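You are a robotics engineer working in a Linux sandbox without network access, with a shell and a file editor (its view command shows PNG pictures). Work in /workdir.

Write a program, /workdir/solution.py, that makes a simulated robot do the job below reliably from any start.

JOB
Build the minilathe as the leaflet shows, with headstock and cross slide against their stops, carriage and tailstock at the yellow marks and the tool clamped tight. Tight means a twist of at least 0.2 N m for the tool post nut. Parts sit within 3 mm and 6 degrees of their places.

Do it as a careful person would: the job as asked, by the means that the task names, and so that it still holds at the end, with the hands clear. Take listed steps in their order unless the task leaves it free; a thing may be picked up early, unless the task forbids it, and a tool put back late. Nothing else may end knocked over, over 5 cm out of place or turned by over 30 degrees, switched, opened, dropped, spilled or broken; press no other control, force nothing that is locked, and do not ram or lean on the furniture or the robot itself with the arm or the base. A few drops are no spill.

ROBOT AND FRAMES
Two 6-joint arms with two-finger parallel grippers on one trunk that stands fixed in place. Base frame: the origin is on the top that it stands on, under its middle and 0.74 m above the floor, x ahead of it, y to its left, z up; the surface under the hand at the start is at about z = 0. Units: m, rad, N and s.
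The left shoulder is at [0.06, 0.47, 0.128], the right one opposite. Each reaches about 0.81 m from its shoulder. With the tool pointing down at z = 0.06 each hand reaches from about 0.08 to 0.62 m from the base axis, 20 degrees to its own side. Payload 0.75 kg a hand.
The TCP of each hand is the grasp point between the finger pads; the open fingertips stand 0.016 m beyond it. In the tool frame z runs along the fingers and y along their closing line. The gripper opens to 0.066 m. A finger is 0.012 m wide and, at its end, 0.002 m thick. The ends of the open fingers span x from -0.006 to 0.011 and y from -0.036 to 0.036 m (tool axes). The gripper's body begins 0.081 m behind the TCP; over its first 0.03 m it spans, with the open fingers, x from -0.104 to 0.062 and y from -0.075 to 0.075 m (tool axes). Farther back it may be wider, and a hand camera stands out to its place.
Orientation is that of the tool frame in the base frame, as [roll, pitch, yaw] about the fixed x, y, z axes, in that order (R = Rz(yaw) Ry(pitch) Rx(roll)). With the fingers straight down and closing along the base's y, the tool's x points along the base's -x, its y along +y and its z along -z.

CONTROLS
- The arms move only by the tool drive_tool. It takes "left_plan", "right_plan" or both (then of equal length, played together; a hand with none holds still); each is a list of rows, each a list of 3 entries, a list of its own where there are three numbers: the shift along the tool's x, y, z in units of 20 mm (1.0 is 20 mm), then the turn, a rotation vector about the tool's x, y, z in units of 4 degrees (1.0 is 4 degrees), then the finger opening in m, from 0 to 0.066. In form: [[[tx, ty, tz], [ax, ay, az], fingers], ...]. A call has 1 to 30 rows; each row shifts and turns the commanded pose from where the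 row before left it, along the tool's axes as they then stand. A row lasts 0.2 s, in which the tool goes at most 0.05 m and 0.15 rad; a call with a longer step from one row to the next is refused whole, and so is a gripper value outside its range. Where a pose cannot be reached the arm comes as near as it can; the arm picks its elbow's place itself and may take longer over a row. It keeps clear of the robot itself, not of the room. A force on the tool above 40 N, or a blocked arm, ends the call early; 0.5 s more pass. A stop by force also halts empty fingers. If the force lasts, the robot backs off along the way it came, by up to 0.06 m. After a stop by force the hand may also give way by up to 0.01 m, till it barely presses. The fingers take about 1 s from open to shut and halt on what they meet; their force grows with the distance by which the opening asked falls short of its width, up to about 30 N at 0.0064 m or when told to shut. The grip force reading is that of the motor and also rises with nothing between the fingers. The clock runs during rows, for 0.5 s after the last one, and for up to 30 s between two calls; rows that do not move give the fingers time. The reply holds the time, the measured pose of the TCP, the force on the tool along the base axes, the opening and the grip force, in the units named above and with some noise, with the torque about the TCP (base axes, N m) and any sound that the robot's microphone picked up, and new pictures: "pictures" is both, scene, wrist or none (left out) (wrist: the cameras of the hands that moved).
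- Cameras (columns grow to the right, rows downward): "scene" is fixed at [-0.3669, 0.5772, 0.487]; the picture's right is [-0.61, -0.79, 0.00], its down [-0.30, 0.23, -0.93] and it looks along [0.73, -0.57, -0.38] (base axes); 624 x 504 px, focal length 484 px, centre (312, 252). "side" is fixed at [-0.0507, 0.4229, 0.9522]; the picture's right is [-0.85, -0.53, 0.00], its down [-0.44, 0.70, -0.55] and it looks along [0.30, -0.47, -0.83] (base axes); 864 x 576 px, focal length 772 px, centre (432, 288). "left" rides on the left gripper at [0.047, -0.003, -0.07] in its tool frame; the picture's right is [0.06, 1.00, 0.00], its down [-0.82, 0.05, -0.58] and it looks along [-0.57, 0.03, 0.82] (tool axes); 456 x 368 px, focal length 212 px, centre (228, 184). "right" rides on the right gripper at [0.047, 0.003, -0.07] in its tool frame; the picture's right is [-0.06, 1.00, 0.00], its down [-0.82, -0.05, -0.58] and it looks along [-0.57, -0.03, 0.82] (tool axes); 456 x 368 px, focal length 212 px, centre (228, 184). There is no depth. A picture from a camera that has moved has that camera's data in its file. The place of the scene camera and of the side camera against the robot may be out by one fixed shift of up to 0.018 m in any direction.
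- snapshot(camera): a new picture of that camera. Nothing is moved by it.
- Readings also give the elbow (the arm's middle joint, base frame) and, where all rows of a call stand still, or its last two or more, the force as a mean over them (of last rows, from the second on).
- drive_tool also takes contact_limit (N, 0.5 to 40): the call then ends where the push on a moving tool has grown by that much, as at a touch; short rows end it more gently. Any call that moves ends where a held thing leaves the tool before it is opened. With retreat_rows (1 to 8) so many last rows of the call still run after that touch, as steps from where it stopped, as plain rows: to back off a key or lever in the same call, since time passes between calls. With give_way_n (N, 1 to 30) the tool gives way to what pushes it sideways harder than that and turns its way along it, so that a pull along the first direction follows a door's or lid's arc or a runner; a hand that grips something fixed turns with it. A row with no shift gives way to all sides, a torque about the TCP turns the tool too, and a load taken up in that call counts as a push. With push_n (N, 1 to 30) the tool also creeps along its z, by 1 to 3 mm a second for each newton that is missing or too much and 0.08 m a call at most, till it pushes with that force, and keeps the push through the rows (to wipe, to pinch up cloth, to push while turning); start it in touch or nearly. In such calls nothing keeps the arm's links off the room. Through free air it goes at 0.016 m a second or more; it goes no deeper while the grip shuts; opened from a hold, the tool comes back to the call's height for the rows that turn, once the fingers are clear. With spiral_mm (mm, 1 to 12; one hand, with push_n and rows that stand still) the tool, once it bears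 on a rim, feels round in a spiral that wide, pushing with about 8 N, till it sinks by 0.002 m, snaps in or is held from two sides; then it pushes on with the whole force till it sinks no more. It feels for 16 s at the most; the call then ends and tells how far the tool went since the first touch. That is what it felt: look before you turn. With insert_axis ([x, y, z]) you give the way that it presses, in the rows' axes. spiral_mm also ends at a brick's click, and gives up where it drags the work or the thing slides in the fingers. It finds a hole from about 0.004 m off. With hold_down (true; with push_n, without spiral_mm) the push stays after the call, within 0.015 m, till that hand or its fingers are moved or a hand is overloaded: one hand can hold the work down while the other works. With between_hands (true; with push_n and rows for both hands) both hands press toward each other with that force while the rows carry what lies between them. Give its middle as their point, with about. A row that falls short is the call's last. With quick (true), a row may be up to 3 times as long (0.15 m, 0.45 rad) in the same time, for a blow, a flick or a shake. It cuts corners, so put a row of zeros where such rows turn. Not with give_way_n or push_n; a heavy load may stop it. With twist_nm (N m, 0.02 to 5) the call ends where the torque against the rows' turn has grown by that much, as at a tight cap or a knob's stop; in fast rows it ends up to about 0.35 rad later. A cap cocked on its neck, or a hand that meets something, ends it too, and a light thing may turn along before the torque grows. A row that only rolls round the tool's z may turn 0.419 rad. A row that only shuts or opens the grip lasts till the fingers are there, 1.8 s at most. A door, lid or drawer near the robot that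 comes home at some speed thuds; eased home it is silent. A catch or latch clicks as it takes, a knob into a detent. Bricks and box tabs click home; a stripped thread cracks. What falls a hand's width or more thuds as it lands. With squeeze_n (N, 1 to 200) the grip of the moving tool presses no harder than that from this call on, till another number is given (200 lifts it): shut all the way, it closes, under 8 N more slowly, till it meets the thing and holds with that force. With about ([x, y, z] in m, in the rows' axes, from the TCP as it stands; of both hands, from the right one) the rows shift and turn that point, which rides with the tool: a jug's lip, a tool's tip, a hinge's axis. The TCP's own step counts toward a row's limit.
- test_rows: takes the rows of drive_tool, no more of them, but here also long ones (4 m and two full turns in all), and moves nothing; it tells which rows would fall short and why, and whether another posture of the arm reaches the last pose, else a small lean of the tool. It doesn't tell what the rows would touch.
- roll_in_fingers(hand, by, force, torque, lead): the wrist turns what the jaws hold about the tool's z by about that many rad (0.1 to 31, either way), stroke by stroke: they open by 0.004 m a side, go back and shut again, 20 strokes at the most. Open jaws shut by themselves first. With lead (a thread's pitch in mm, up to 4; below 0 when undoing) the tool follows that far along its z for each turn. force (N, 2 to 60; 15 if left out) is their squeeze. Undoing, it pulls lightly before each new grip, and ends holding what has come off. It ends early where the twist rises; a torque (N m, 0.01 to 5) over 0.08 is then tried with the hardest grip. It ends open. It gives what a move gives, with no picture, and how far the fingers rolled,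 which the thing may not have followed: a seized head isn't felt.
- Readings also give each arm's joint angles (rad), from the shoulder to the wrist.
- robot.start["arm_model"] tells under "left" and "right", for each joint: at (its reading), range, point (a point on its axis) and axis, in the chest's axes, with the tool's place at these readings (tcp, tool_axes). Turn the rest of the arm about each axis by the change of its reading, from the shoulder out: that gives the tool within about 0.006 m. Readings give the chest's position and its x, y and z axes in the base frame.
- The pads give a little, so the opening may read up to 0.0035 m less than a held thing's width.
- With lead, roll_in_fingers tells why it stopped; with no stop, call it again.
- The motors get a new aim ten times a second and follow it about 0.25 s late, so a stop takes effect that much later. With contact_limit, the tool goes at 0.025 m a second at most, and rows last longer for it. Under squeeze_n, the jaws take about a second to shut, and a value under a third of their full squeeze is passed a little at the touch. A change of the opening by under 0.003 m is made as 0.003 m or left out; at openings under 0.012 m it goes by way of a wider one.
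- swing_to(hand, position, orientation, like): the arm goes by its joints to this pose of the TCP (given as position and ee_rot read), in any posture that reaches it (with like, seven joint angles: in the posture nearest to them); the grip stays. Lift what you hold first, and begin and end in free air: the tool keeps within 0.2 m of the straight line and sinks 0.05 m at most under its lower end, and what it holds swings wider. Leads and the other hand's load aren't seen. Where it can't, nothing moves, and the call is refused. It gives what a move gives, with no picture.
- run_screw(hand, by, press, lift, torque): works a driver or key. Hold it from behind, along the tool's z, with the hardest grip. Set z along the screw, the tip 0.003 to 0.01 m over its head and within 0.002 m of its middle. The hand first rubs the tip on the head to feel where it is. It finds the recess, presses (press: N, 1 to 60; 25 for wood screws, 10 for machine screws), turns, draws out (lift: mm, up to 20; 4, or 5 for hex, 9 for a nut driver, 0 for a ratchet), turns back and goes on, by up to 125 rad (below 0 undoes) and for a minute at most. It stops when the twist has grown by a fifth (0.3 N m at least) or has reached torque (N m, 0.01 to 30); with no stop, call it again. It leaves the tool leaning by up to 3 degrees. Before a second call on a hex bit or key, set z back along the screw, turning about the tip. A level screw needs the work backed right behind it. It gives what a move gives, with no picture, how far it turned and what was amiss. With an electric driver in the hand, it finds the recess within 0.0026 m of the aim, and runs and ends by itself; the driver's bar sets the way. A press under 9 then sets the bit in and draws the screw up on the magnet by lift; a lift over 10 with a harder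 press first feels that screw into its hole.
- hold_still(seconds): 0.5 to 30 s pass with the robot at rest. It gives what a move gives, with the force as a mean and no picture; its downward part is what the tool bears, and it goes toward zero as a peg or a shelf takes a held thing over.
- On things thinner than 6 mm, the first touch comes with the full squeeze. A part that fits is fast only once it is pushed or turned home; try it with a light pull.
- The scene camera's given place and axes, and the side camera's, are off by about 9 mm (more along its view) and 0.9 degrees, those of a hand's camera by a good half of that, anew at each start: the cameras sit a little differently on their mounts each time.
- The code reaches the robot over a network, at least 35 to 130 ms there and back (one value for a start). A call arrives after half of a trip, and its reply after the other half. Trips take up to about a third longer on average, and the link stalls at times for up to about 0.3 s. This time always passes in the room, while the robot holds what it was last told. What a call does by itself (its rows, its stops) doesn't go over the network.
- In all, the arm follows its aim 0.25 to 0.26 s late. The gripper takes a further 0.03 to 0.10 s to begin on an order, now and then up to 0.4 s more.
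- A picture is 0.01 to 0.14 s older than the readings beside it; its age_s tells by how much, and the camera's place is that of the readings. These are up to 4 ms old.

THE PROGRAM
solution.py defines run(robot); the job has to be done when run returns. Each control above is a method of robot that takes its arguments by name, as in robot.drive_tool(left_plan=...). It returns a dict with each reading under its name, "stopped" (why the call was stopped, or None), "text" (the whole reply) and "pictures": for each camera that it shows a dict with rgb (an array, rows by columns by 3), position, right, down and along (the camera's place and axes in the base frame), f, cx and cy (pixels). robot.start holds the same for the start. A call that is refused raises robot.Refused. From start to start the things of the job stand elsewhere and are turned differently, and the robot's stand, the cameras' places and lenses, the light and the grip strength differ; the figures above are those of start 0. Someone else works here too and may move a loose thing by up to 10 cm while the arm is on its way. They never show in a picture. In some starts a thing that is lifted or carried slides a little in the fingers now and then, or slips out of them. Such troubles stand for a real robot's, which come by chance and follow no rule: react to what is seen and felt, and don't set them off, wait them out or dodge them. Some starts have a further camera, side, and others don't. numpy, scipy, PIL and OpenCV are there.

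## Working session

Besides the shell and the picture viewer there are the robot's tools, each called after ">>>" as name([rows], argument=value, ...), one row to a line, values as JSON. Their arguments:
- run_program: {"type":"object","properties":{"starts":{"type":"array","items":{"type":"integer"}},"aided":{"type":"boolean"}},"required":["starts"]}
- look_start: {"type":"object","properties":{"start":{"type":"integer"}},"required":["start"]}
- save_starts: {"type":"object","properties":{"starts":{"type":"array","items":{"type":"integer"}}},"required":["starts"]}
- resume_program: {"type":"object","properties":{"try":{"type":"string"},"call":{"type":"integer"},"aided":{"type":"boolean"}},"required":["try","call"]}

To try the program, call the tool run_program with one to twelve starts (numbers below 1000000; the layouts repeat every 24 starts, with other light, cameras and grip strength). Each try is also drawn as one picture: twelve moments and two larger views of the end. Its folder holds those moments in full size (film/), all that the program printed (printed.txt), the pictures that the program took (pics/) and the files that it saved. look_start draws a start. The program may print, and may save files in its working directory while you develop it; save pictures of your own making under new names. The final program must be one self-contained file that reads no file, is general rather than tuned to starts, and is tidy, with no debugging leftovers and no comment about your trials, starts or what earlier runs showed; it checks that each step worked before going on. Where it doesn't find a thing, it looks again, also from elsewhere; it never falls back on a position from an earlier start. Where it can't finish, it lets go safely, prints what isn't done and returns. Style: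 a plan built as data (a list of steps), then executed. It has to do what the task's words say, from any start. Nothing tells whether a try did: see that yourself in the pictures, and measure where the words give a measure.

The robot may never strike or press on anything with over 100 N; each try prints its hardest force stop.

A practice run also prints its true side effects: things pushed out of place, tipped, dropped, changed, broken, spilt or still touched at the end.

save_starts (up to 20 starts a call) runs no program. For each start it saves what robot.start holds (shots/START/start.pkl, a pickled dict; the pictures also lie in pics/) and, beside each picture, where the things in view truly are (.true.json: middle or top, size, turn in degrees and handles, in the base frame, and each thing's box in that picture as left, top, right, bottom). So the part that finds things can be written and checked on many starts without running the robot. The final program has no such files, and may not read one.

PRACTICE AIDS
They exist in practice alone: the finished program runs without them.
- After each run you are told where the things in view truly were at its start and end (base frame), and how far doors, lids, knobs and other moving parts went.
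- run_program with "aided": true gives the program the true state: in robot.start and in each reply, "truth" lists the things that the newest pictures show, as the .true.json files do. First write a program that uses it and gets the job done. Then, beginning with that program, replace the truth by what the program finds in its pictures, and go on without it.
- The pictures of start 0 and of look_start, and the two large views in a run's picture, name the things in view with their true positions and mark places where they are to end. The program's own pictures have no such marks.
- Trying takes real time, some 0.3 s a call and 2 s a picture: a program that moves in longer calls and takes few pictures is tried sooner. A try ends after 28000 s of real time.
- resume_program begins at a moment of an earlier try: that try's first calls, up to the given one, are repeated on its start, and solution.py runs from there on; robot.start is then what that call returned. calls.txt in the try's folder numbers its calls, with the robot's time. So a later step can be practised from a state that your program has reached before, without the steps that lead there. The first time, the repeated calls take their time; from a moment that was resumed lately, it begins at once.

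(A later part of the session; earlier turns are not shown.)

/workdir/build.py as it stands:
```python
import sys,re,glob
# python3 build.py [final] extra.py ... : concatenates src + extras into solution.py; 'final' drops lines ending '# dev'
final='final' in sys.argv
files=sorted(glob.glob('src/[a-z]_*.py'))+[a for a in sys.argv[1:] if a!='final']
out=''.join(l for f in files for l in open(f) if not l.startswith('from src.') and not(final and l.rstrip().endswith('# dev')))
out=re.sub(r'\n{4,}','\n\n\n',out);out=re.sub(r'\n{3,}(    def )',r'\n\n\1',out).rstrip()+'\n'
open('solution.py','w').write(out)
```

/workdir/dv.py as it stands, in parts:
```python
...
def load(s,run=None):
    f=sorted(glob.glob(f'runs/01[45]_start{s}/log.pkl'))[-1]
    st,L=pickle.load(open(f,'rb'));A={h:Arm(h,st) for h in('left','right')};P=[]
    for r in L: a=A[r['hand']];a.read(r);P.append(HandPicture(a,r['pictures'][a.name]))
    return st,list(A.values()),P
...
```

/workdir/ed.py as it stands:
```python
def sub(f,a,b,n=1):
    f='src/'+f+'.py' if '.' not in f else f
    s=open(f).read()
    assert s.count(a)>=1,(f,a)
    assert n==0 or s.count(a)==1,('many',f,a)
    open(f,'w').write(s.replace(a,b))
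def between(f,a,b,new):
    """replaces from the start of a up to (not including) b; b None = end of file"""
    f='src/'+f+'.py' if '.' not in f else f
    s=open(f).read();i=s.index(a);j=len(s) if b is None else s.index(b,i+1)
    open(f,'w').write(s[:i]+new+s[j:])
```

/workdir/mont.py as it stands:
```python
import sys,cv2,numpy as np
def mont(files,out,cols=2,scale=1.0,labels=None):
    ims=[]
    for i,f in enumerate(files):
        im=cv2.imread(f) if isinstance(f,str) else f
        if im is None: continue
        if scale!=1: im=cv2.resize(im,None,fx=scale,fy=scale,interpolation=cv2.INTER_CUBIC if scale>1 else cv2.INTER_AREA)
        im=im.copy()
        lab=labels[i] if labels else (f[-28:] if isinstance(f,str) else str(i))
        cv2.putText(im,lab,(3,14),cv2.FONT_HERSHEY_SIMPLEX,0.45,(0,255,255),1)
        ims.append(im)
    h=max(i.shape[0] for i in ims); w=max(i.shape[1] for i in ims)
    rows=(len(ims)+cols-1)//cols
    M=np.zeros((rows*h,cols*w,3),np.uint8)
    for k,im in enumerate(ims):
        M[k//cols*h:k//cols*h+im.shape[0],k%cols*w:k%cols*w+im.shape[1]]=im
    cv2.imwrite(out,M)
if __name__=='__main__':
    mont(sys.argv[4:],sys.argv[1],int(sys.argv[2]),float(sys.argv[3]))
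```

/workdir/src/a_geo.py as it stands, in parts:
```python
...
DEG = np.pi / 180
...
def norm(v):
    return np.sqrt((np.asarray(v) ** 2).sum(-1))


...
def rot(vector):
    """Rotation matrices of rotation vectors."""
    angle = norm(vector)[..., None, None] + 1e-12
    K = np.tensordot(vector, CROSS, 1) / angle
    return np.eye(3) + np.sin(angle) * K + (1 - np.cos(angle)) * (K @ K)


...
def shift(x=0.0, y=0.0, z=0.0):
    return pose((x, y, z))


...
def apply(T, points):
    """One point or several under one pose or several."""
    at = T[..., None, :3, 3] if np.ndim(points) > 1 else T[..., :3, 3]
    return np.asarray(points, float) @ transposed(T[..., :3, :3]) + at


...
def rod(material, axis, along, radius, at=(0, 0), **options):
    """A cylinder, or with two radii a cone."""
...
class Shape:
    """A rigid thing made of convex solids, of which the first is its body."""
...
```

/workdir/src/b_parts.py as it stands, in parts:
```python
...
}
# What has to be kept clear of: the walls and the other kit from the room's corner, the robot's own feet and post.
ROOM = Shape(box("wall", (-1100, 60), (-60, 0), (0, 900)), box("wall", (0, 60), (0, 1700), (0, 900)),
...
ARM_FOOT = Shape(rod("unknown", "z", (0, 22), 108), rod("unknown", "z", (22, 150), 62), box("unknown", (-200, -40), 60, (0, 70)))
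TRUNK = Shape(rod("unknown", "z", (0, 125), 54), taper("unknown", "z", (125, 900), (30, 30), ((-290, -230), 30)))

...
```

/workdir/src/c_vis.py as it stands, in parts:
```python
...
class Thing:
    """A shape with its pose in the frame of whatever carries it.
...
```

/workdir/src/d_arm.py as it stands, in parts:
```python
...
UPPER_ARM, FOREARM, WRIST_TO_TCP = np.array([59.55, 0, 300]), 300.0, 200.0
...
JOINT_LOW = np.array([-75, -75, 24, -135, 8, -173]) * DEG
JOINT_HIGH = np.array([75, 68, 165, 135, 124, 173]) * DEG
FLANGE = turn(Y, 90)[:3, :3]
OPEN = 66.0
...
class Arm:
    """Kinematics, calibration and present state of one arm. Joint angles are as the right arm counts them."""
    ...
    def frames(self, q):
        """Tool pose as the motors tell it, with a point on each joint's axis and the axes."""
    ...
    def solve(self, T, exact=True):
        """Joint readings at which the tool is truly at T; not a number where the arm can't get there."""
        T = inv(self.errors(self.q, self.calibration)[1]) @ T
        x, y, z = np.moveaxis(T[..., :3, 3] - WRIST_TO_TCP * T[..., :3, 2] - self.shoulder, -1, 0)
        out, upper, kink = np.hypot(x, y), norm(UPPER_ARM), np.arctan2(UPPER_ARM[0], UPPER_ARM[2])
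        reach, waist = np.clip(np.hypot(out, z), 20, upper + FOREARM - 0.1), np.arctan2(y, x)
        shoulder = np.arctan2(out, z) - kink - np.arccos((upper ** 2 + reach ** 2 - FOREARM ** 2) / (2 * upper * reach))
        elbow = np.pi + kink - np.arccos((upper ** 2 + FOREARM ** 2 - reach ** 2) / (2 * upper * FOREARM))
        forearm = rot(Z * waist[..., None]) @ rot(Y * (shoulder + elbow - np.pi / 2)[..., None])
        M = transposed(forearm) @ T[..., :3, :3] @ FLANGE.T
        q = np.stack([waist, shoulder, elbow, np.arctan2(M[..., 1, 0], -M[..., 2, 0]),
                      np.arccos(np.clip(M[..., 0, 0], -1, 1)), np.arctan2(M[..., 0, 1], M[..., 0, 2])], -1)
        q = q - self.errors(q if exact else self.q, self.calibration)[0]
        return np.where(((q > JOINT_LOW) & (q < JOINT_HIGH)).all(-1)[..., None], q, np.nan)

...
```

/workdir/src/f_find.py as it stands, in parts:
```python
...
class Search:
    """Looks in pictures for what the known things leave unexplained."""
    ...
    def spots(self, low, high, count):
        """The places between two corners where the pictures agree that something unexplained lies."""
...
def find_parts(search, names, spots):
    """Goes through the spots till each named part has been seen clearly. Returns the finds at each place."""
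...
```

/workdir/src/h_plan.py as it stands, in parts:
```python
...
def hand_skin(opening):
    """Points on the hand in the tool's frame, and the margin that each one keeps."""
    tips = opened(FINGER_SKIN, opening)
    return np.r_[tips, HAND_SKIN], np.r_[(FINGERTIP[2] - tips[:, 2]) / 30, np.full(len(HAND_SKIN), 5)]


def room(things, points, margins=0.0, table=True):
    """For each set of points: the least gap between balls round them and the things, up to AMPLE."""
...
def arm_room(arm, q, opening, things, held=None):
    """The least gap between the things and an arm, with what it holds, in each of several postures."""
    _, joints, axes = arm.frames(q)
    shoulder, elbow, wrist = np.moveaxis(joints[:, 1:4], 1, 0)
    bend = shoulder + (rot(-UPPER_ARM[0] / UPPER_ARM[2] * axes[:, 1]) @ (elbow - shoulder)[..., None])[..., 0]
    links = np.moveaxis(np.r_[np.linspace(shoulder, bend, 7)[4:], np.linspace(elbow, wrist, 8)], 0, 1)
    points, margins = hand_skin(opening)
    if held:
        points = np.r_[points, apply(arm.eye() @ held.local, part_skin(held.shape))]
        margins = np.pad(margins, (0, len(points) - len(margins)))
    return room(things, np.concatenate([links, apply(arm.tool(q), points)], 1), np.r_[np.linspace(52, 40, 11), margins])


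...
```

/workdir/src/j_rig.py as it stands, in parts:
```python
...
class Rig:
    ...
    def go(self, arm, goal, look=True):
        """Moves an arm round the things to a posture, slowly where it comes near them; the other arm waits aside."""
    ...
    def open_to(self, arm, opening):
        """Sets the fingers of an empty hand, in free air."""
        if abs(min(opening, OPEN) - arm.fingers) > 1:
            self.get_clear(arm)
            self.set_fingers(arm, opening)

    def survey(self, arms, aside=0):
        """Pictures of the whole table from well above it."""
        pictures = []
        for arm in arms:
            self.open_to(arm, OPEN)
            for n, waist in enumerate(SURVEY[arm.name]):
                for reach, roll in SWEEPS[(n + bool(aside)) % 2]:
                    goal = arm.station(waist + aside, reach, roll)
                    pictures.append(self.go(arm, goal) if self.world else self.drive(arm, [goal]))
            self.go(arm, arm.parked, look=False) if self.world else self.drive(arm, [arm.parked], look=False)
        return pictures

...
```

```bash
cd /workdir && cat > t51.py <<'E'
import re
from lv import *
out=pickle.load(open('runs/027_start0/probe.pkl','rb')); arm=Arm('right',pickle.load(open('runs/027_start0/start.pkl','rb')))
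Q,bad=[],[]
for qs,t in out:
    m=re.search(r'short: row ([\d, ]+) \((.*)',t); first=int(m[1].split(',')[0]) if m else 99
    if m and "robot's body" not in m[2].split(';')[0]: print(t[:200]); 
    for i,q in enumerate(qs[:first]): Q.append(q); bad.append(i==first-1)
Q=np.array(Q);bad=np.array(bad);print(len(Q),bad.sum())
T,J,A=arm.frames(Q)
def seg(P,a,b):
    d=b-a; t=np.clip(((P-a)*d).sum(-1)/np.maximum((d*d).sum(-1),1e-9),0,1); return norm(P-a-t[...,None]*d)
sh=J[:,1];el=J[:,2];wr=J[:,3]
bend=sh+(rot(-UPPER_ARM[0]/UPPER_ARM[2]*A[:,1])@(el-sh)[...,None])[...,0]
pts={'tcp':(0,0,0),'d405':(-81,0,-114),'d405c':(-100,0,-100),'railp':(0,70,-95),'railm':(0,-70,-95),'cam':(55,0,-80),'wrist':(0,0,-200),'palm':(0,0,-100)}
F={}
for k,p in pts.items():
    P=apply(T,p); F[k+'-base']=seg(P,sh-128*Z,sh); F[k+'-up']=seg(P,sh,bend)
for k,v in F.items(): print(k,'ok min',np.percentile(v[~bad],[0,1,5]).round(),'bad',np.percentile(v[bad],[5,25,50,75,95,100]).round())
points,_=hand_skin(OPEN); P=apply(T,points)
db=seg(P,(sh-128*Z)[:,None],sh[:,None]); du=seg(P,sh[:,None],bend[:,None])
for i in np.flatnonzero(bad)[np.argsort(-db[bad].min(1))][:25]: print(np.degrees(Q[i]).round(),'base',db[i].min().round(),points[db[i].argmin()].round(),P[i,db[i].argmin(),2].round(),'up',du[i].min().round(),points[du[i].argmin()].round())
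print('ok',np.percentile(db[~bad].min(1),[0,1,3,10]),np.percentile(du[~bad].min(1),[0,1,3,10]))
pickle.dump((Q,bad),open('/tmp/probe.pkl','wb'))
E
OMP_NUM_THREADS=1 python3 t51.py
```

```text
2762 85
tcp-base ok min [ 92. 101. 135.] bad [109. 131. 155. 201. 247. 264.]
tcp-up ok min [ 89.  99. 136.] bad [111. 147. 174. 214. 249. 285.]
d405-base ok min [ 68. 114. 161.] bad [ 96. 167. 208. 241. 269. 300.]
d405-up ok min [ 68. 112. 158.] bad [ 95. 171. 208. 239. 272. 296.]
d405c-base ok min [ 44. 104. 155.] bad [ 87. 174. 217. 245. 280. 303.]
d405c-up ok min [ 44. 102. 149.] bad [ 84. 169. 222. 248. 282. 303.]
railp-base ok min [ 61. 101. 145.] bad [ 74. 135. 189. 239. 264. 328.]
railp-up ok min [ 61. 100. 146.] bad [ 74. 135. 181. 243. 274. 317.]
railm-base ok min [ 69.  92. 137.] bad [109. 147. 187. 217. 266. 316.]
railm-up ok min [ 69.  92. 136.] bad [107. 148. 183. 214. 265. 316.]
cam-base ok min [ 57. 104. 132.] bad [ 82. 138. 173. 208. 246. 325.]
cam-up ok min [ 57. 104. 132.] bad [ 82. 136. 178. 211. 245. 307.]
wrist-base ok min [138. 145. 166.] bad [141. 169. 221. 261. 325. 401.]
wrist-up ok min [137. 145. 165.] bad [141. 168. 217. 252. 301. 345.]
palm-base ok min [111. 137. 156.] bad [117. 158. 177. 199. 235. 312.]
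palm-up ok min [111. 137. 156.] bad [117. 158. 179. 199. 229. 282.]
[-68.  -3. 108.  15. 112. 128.] base 211.0 [ -1. -35.  16.] 210.0 up 199.0 [ -1. -35.  16.]
[ -66.  -23.  133.   23.   67. -108.] base 170.0 [ 22.  75. -79.] 193.0 up 170.0 [ 22.  75. -79.]
[-71. -22. 148.  45.  47.  -7.] base 162.0 [  22.  -75. -111.] 134.0 up 162.0 [  22.  -75. -111.]
[-68.   2. 119.  13. 108.  91.] base 152.0 [ -1. -35.  16.] 158.0 up 148.0 [ -1. -35.  16.]
[-73. -14. 144.  49.  63.  40.] base 150.0 [  -3.  -75. -111.] 155.0 up 150.0 [  -3.  -75. -111.]
[ -68.   -0.  117.    9.  114. -108.] base 149.0 [ 8. 35. 16.] 179.0 up 140.0 [-1. 35. 16.]
[-67. -34. 144.  54.  77.   5.] base 144.0 [ 22. -75. -95.] 195.0 up 144.0 [ 22. -75. -95.]
[-72. -20. 149.  41.  59.  -6.] base 140.0 [ 22. -75. -95.] 119.0 up 140.0 [  22.  -75. -111.]
[ -67.  -30.  149.   65.   82. -123.] base 132.0 [  22.   75. -111.] 209.0 up 130.0 [  22.   75. -111.]
[ 31.  23. 125. -10. 106.  -8.] base 117.0 [ 8. 35. 16.] 79.0 up 126.0 [ 8. 35. 16.]
[ -36.   19.  129.   16.   96. -130.] base 116.0 [ 8. 35. 16.] 62.0 up 131.0 [-1. 35. 16.]
[-48.  12. 135.  14.  94. 129.] base 115.0 [-1. 35. 16.] 30.0 up 126.0 [ -1. -35.  16.]
[-73.  -5. 134.  18. 107. 127.] base 115.0 [-1. 35. 16.] 102.0 up 115.0 [ -1. -33.  16.]
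[-71. -31. 162.  67.  25. -99.] base 114.0 [  28.   28. -200.] 197.0 up 114.0 [  28.   28. -200.]
[-33.   0. 139.   5.  80. -26.] base 114.0 [ 8. 35. 16.] 50.0 up 125.0 [ 62.  11. -68.]
[-17.  -1. 144. -12.  64. 148.] base 112.0 [-24. -64. -41.] 70.0 up 122.0 [-28. -75. -79.]
[-67.  27. 127.  10. 100.  -4.] base 111.0 [  8. -35.  16.] 44.0 up 140.0 [  8. -35.  16.]
[ 43.  -3. 148. -23.  58.  85.] base 111.0 [ 22. -75. -79.] 108.0 up 113.0 [ 22. -75. -79.]
[ 29. -21. 160.  42.  38. -67.] base 111.0 [ 62.  11. -92.] 87.0 up 118.0 [ 62.  11. -92.]
[-58.   0. 146.  38.  83. -16.] base 109.0 [ 24. -64. -41.] 74.0 up 122.0 [ 62. -11. -68.]
[-18.  23. 126.   5. 104.  45.] base 108.0 [  8. -35.  16.] 92.0 up 114.0 [  8. -35.  16.]
[  5.  22. 132. -17.  90. 160.] base 108.0 [ -1. -35.  16.] 31.0 up 141.0 [-24. -64. -41.]
[-24. -16. 144.  13.  68.  64.] base 107.0 [ 22. -75. -79.] 152.0 up 107.0 [ 22. -75. -79.]
[ 11. -16. 145.   1.  69. 135.] base 105.0 [-24. -64. -41.] 113.0 up 106.0 [-24. -64. -41.]
[-27.  -8. 152.  45.  62.  25.] base 104.0 [  22.  -75. -111.] 127.0 up 104.0 [  22.  -75. -111.]
ok [34.   59.96 70.44 94.1 ] [34.   59.58 69.99 93.15]
```

```bash
cd /workdir && cat > t52.py <<'E'
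from lv import *
Q,bad=pickle.load(open('/tmp/probe.pkl','rb')); arm=Arm('right',pickle.load(open('runs/027_start0/start.pkl','rb')))
w=np.degrees(Q[:,0]); print('waist ok',np.sort(w[~bad])[:12].round(), 'bad',np.sort(w[bad])[:25].round())
T,J,A=arm.frames(Q)
def seg(P,a,b):
    d=b-a; t=np.clip(((P-a)*d).sum(-1)/np.maximum((d*d).sum(-1),1e-9),0,1); return norm(P-a-t[...,None]*d)
sh=J[:,1];el=J[:,2];wr=J[:,3]
G=np.array([(x,y,z) for x in (-80,-60,-40,-20,0,20,40) for y in (0,20,40,60) for z in np.arange(-200,21,20)],float)
P1,P2=apply(T,G),apply(T,G*(1,-1,1))
prims={f'b{a}-{b}':(sh+(a-128)*Z,sh+(b-128)*Z) for a,b in ((0,0),(0,50),(0,90),(0,128),(128,128),(60,60))}; prims['up']=(sh,el)
D={k:np.minimum(seg(P1,a[:,None],b[:,None]),seg(P2,a[:,None],b[:,None])) for k,(a,b) in prims.items()}
keep=w>-65
left=bad&keep; ok=~bad&keep&(D['b0-128'].min(1)>0)
for it in range(8):
    best=max(((((d[left]<th).sum(0)).max(),k,(d[left]<th).sum(0).argmax(),th) for k,d in D.items() for th in [np.sort(d[ok],0)[3]]),key=lambda x:x[0])
    n,k,i,th=best; print(n,'of',left.sum(),k,G[i],th[i].round(),np.sort(D[k][ok][:,i])[:6].round()); left&=~(D[k][:,i]<th[i])
    if not left.any(): break
E
OMP_NUM_THREADS=1 python3 t52.py
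```

```text
waist ok [-68. -67. -65. -65. -65. -64. -64. -64. -64. -64. -64. -64.] bad [-75. -73. -73. -72. -72. -71. -71. -71. -71. -69. -68. -68. -68. -67. -67. -67. -67. -67. -66. -65. -58. -54. -53. -51. -51.]
18 of 65 b0-0 [  0.  40. -60.] 164.0 [162. 163. 164. 164. 165. 165.]
11 of 47 b0-0 [20. 40. 20.] 111.0 [105. 105. 107. 111. 111. 111.]
6 of 36 b0-90 [ -80.    0. -140.] 114.0 [104. 106. 110. 114. 116. 117.]
5 of 30 b0-50 [-20.  20.   0.] 120.0 [114. 116. 118. 120. 120. 123.]
4 of 25 b0-0 [ 20.  60. -40.] 139.0 [135. 137. 138. 139. 140. 140.]
3 of 21 b0-0 [  0.  60. -20.] 131.0 [124. 126. 128. 131. 133. 135.]
3 of 18 b0-0 [  40.    0. -100.] 166.0 [161. 161. 161. 166. 167. 167.]
2 of 15 b0-0 [   0.   60. -120.] 163.0 [154. 155. 159. 163. 164. 164.]
```

```bash
cd /workdir && cat > t53.py <<'E'
from lv import *
Q,bad=pickle.load(open('/tmp/probe.pkl','rb')); arm=Arm('right',pickle.load(open('runs/027_start0/start.pkl','rb')))
keep=np.abs(np.degrees(Q[:,0])-5)<69; Q,bad=Q[keep],bad[keep]
T,J,A=arm.frames(Q); pts,mar=hand_skin(OPEN); P=apply(T,pts); r=norm(P[...,:2]-arm.shoulder[:2]); z=P[...,2]
low=(z.min(1)>0)
res=[]
for R1 in range(100,135,4):
  for H1 in range(60,160,15):
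    for R2 in range(60,R1,12):
      for H2 in range(H1+15,240,25):
        inside=((r-mar<R1+(R2-R1)*np.clip((z-H1)/(H2-H1),0,1))&(z<H2)).any(1)
        res.append(((bad&~inside).sum(),(~bad&inside&low).sum(),R1,H1,R2,H2))
print(bad.sum(),(~bad&low).sum())
for m in range(0,12): print(min((x for x in res if x[0]==m),key=lambda x:x[1],default=None))
x=min((x for x in res if x[0]<=6),key=lambda x:x[1]); _,_,R1,H1,R2,H2=x
inside=((r-mar<R1+(R2-R1)*np.clip((z-H1)/(H2-H1),0,1))&(z<H2)).any(1)
for i in np.flatnonzero(bad&~inside): k=r[i].argmin(); print(np.degrees(Q[i]).round(),r[i,k].round(),z[i,k].round(),pts[k].round(), 'lowest',z[i].min().round())
E
OMP_NUM_THREADS=1 python3 t53.py
```

```text
65 2411
(np.int64(0), np.int64(161), 120, 75, 60, 165)
(np.int64(1), np.int64(139), 132, 60, 60, 150)
(np.int64(2), np.int64(115), 120, 90, 60, 130)
(np.int64(3), np.int64(78), 124, 60, 108, 100)
(np.int64(4), np.int64(73), 124, 75, 72, 115)
(np.int64(5), np.int64(43), 120, 75, 60, 115)
(np.int64(6), np.int64(58), 116, 90, 60, 105)
(np.int64(7), np.int64(47), 120, 75, 108, 90)
(np.int64(8), np.int64(38), 116, 75, 72, 115)
(np.int64(9), np.int64(30), 116, 75, 108, 90)
(np.int64(10), np.int64(28), 116, 75, 60, 115)
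(np.int64(11), np.int64(37), 112, 90, 60, 105)
[  42.  -45.  159.  -66.   87. -121.] 25.0 181.0 [-104.    0. -140.] lowest 133.0
[-18.  23. 126.   5. 104.  45.] 108.0 92.0 [  8. -35.  16.] lowest 4.0
[  64.  -48.  159.  -14.   55. -160.] 17.0 182.0 [-104.   23. -140.] lowest 56.0
[ 41.  -9. 135.   2. 105. -61.] 67.0 148.0 [ 8. 35. 16.] lowest 96.0
[-54. -47. 157.  35. 106. 100.] 7.0 181.0 [-81. -23. -88.] lowest 111.0
```

```bash
cd /workdir && python3 - <<'E'
from ed import *
sub('b_parts','''TRUNK = Shape(''','''OWN_FOOT = Shape(rod("unknown", "z", (0, 80), 120), rod("unknown", "z", (80, 120), (120, 62)), rod("unknown", "z", (120, 175), 62))
TRUNK = Shape(''')
sub('b_parts','''# What has to be kept clear of: the walls and the other kit from the room's corner, the robot's own feet and post.''','''# What has to be kept clear of: the walls and the other kit from the room's corner, an arm's foot, the wider space round
# it that its hand may not enter, and the robot's post.''')
sub('h_plan','''    return room(things, np.concatenate([links,''','''    things = things + [Thing("robot", OWN_FOOT, shift(*arm.shoulder[:2]))]
    return room(things, np.concatenate([links,''')
sub('d_arm','''        return np.where(((q > JOINT_LOW) & (q < JOINT_HIGH)).all(-1)[..., None], q, np.nan)''','''        within = ((q > JOINT_LOW) & (q < JOINT_HIGH)).all(-1) & (self.side * q[..., 0] < OUTWARD_WAIST)
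        return np.where(within[..., None], q, np.nan)''')
sub('d_arm','''FLANGE = turn''','''OUTWARD_WAIST = 63 * DEG
FLANGE = turn''')
E
cat t29.py | head -30; cat t31.py; free -m; ls /tmp/w*.pkl /tmp/found*.pkl | tr '\n' ' '; OMP_NUM_THREADS=1 /usr/bin/time -v python3 t29.py 4 2>&1 | grep -E "Maximum res|Elapsed|Error"
```

```text
from dv import *
import sys
ROUNDS=[['slide','headstock','tailstock','motor','carriage','stop','post'],['ring','nut']]
def judge(t,tr):
    c=[(norm(c-t.middle),yaw,tilt) for n,c,yaw,tilt in tr if n==t.name];d=min(c) if c else(0,0,0);tl=np.degrees(np.arccos(np.clip(t.T[2,2],-1,1)));yw=(np.degrees(np.arctan2(t.T[1,0],t.T[0,0]))-d[1]+180)%360-180
    rnd=t.name in('chuck','gear','wheel','centre','ring','nut');bad=d[0]>9 or(abs(tl-d[2])>4 and not(t.name=='ring' and tl>176)) or(not rnd and d[2]<45 and abs(yw)>6 and not(t.name=='stop' and abs(yw)>174))
    return f'(!d{d[0]:.0f} y{yw:.0f} t{tl:.0f}/{d[2]})' if bad else ''
if __name__=='__main__':
  for s in map(int,sys.argv[1:]):
    A,P,W=pickle.load(open(f'/tmp/w{s}.pkl','rb'));t0=time.time()
    S=Search(P,W.things);room=[t for t in W.things if t.name=='room'][0].T;tr=truth(s);msg=f'{s}';F=[]
    names=sum(ROUNDS,[]);DEBUG.clear()
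    places=find_parts(S,names,S.spots((-20,room[1,3]),(room[0,3],room[1,3]+965),30))
    for f in share_out(places,names): t=f.thing;msg+=f' {t.name[:5]}:{f.evidence:.0f}/{f.support:.2f}'+judge(t,tr);F.append((t.name,t.T))
    print(msg,len(DEBUG),f'{time.time()-t0:.1f}s');pickle.dump(F,open(f'/tmp/found{s}.pkl','wb'));pickle.dump((DEBUG,places),open(f'/tmp/dbg{s}.pkl','wb'))
# offline planning of the whole job on a surveyed layout
from dv import *
from src.i_steps import *
import sys
def scene(s):
    A,P,W=pickle.load(open(f'/tmp/w{s}.pkl','rb'))
    things=[Thing(t.name,SHAPES.get(t.name,t.shape),t.T) for t in W.things]+[Thing(k,SHAPES[k],T) for k,T in pickle.load(open(f'/tmp/found{s}.pkl','rb'))]
    return A,things
def tilt(T): return np.degrees(np.arccos(-T[2,2]))
if __name__=='__main__':
  for s in map(int,sys.argv[1:]):
    A,things=scene(s);msg=f'{s}:';t0=time.time();STATS.clear()
    for st in PLAN:
        onto=[t for t in things if t.name==st.onto][0];part=min((t for t in things if t.name==st.part and not t.carrier),key=lambda t:t.middle[1]);oth=[t for t in things if t is not part];msg+=f' {st.part[:4]}[';start=None
        for k in range(5):
            src=[Place(from_above(part.T@S),PICK_GAP) for S in symmetries(part.name)] if start is None else [Place(part.T[None],PICK_GAP,0,'slot')]
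            tg=seat_places(st,onto,start)
            if k==0:
                near=[(room([t],apply(tg[0].path,part_skin(part.shape)),table=False).min(),t.name) for t in oth if t.name in PINCHES and not t.carrier];b=[n for d,n in near if d<4]
                if b: msg+=f'BLOCK{b}'
            m=plan_move(A,part,src,tg,oth)
            if m is None: msg+='FAIL';break
            msg+=f'{m.arm.name[0].upper()}{tilt(m.source.path[-1]@m.grip.T):.0f}>{tilt(m.target.path[-1]@m.grip.T):.0f}'+(f'c{m.cost:.0f}' if m.cost>9 else '')+' '
            part.local=m.target.path[-1]
            if m.target.kind!='rest':
                start=norm(part.middle-apply(onto.T@st.seat,part.shape.centre))
                if start<1: break
        part.carrier=onto;part.local=st.seat;msg=msg.rstrip()+']'
    print(msg,f'{time.time()-t0:.0f}s',sum(STATS),max(STATS),flush=True)
               total        used        free      shared  buff/cache   available
Mem:            3984         341        3516          13         361        3643
Swap:              0           0           0
/tmp/found0.pkl /tmp/found1.pkl /tmp/found10.pkl /tmp/found13.pkl /tmp/found17.pkl /tmp/found2.pkl /tmp/found3.pkl /tmp/found4.pkl /tmp/found5.pkl /tmp/found6.pkl /tmp/found7.pkl /tmp/found8.pkl /tmp/w0.pkl /tmp/w1.pkl /tmp/w10.pkl /tmp/w13.pkl /tmp/w17.pkl /tmp/w2.pkl /tmp/w3.pkl /tmp/w4.pkl /tmp/w5.pkl /tmp/w6.pkl /tmp/w7.pkl /tmp/w8.pkl 
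```

```bash
cd /workdir && cat > t54.py <<'E'
from dv import *
import resource
print('base',resource.getrusage(0).ru_maxrss//1024)
A,P,W=pickle.load(open('/tmp/w4.pkl','rb'));t0=time.time()
S=Search(P,W.things);room=[t for t in W.things if t.name=='room'][0].T
print('search',resource.getrusage(0).ru_maxrss//1024)
sp=S.spots((-20,room[1,3]),(room[0,3],room[1,3]+965),30)
print('spots',resource.getrusage(0).ru_maxrss//1024)
places=find_parts(S,['slide','headstock','tailstock','motor','carriage','stop','post','ring','nut'],sp)
print(resource.getrusage(0).ru_maxrss//1024,time.time()-t0)
E
OMP_NUM_THREADS=1 python3 t54.py; head -20 src/a_geo.py; sed -n 46,117p src/e_calib.py
```

```text
base 141
search 212
spots 231
231 27.144078254699707
"""Builds the minilathe of the leaflet with two arms and their hand cameras.

Lengths are millimetres and poses are 4 x 4 matrices throughout; only the calls to the robot use metres.
"""
from copy import copy
from dataclasses import dataclass, field
from functools import cache, cached_property
from itertools import combinations, product

import cv2
import numpy as np
from scipy.optimize import linear_sum_assignment
from scipy.sparse.csgraph import shortest_path
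from scipy.spatial import cKDTree
from scipy.spatial.transform import Rotation

X, Y, Z = np.eye(3)
DEG = np.pi / 180



def table_colour(pictures):
    """The commonest tint in the pictures, which is the table's."""
    pixels = np.concatenate([p.rgb[p.usable > 0][::7] for p in pictures]) + 1.0
    tints = np.log(pixels[:, ::2] / pixels[:, 1:2])
    tint = np.median(tints, 0)
    for _ in range(5):
        near = norm(tints - tint) < 0.06
        tint = tints[near].mean(0)
    return np.median(pixels[near], 0).astype(np.float32)


def feature_matches(pictures):
    """Pairs of picture numbers and pairs of camera rays that seem to show the same spot."""
    sift, matcher = cv2.SIFT_create(600, contrastThreshold=0.015), cv2.BFMatcher()
    features = []
    for picture in pictures:
        grey = np.sqrt(picture.rgb.mean(2) / 255)
        keys, looks = sift.detectAndCompute((255 * grey).astype(np.uint8), picture.usable)
        if len(keys) > 1:
            flat = (np.array([key.pt for key in keys]) - 0.25 - picture.centre) / picture.f
            features.append((pictures.index(picture), unit(np.c_[flat, np.ones(len(keys))]), np.sqrt(looks)))
    pairs, rays = [], []
    for (i, rays_i, looks_i), (j, rays_j, looks_j) in combinations(features, 2):
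        for best, second in matcher.knnMatch(looks_i, looks_j, 2):
            if best.distance < 0.78 * second.distance:
                pairs.append((i, j))
                rays.append((rays_i[best.queryIdx], rays_j[best.trainIdx]))
    return np.array(pairs), np.array(rays)


def calibrate(arms, pictures):
    """Finds the arms' errors that make the rays of matching features meet. Returns their covariance."""
    for arm in arms:
        own = [p for p in pictures if p.arm is arm]
        find_mount(arm, own)
        for picture in own:
            picture.mask_fingers()
        arm.white = table_colour(own)
    pairs, rays = feature_matches(pictures)
    spread = np.tile(np.r_[CALIBRATION_SPREAD[:-6], np.zeros(6)], len(arms))

    def meet(scaled):
        """By what angle the rays miss each other, how far along them they come nearest, and where."""
        calibrations = dict(zip(arms, np.split(scaled * spread, len(arms), -1)))
        cameras = np.stack([p.arm.camera(p.q, calibrations[p.arm]) for p in pictures], -3)[..., pairs, :, :]
        a, b = np.moveaxis(np.einsum("...ij,...j", cameras[..., :3, :3], rays), -2, 0)
        start = cameras[..., 0, :3, 3]
        base = cameras[..., 1, :3, 3] - start
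        normal, off_a, off_b = np.cross(a, b), np.cross(base, a), np.cross(base, b)
        miss = (normal * base).sum(-1) / np.hypot(norm(off_a), norm(off_b))
        ranges = np.stack([(off * normal).sum(-1) for off in (off_b, off_a)], -1) / ((normal ** 2).sum(-1)[..., None] + 1e-9)
        return miss, ranges, start + a * ranges[..., :1]

    scaled = np.zeros(len(spread))
    miss, ranges, spots = meet(scaled)
    keep = (np.abs(miss) < 7 * DEG) & (ranges > 130).all(1) & (ranges < 1200).all(1) & (spots[:, 2] > -120)
    pairs, rays = pairs[keep], rays[keep]
    for width in np.geomspace(2, 0.08, 10) * DEG:
        miss = meet(scaled + np.r_[[0 * spread], 1e-3 * np.eye(len(spread))])[0]
        J, miss = (miss[1:] - miss[0]).T / 1e-3, miss[0]
        step = 0 * scaled
        for _ in range(4):
            weight = 0.3 / width ** 2 / (1 + ((miss + J @ step) / (2 * width)) ** 2) ** 2
            H = J.T * weight @ J
            step = -np.linalg.solve(H + np.eye(len(spread)), J.T @ (weight * miss) + scaled)
        scaled = scaled + step
    for arm, calibration in zip(arms, np.split(scaled * spread, len(arms))):
        arm.calibration = calibration
    for picture in pictures:
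        picture.T = picture.arm.camera(picture.q)
    return np.linalg.inv(H / 9 + np.eye(len(spread))) * np.outer(spread, spread)
```

```bash
cd /workdir && python3 - <<'E'
from ed import *
sub('j_rig','''                self.open_to(arm, OPEN)
                pictures.append(self.go(arm, goal))
        return pictures''','''                try:
                    self.open_to(arm, OPEN)
                    pictures.append(self.go(arm, goal))
                except Trouble:
                    break
        return pictures''')
E
echo "EXPLORE_ONLY=True; REAL_LIMIT=1300" > xo.py; python3 build.py devrun.py xo.py && python3 -c "import solution"
```

```text
(no output)
```

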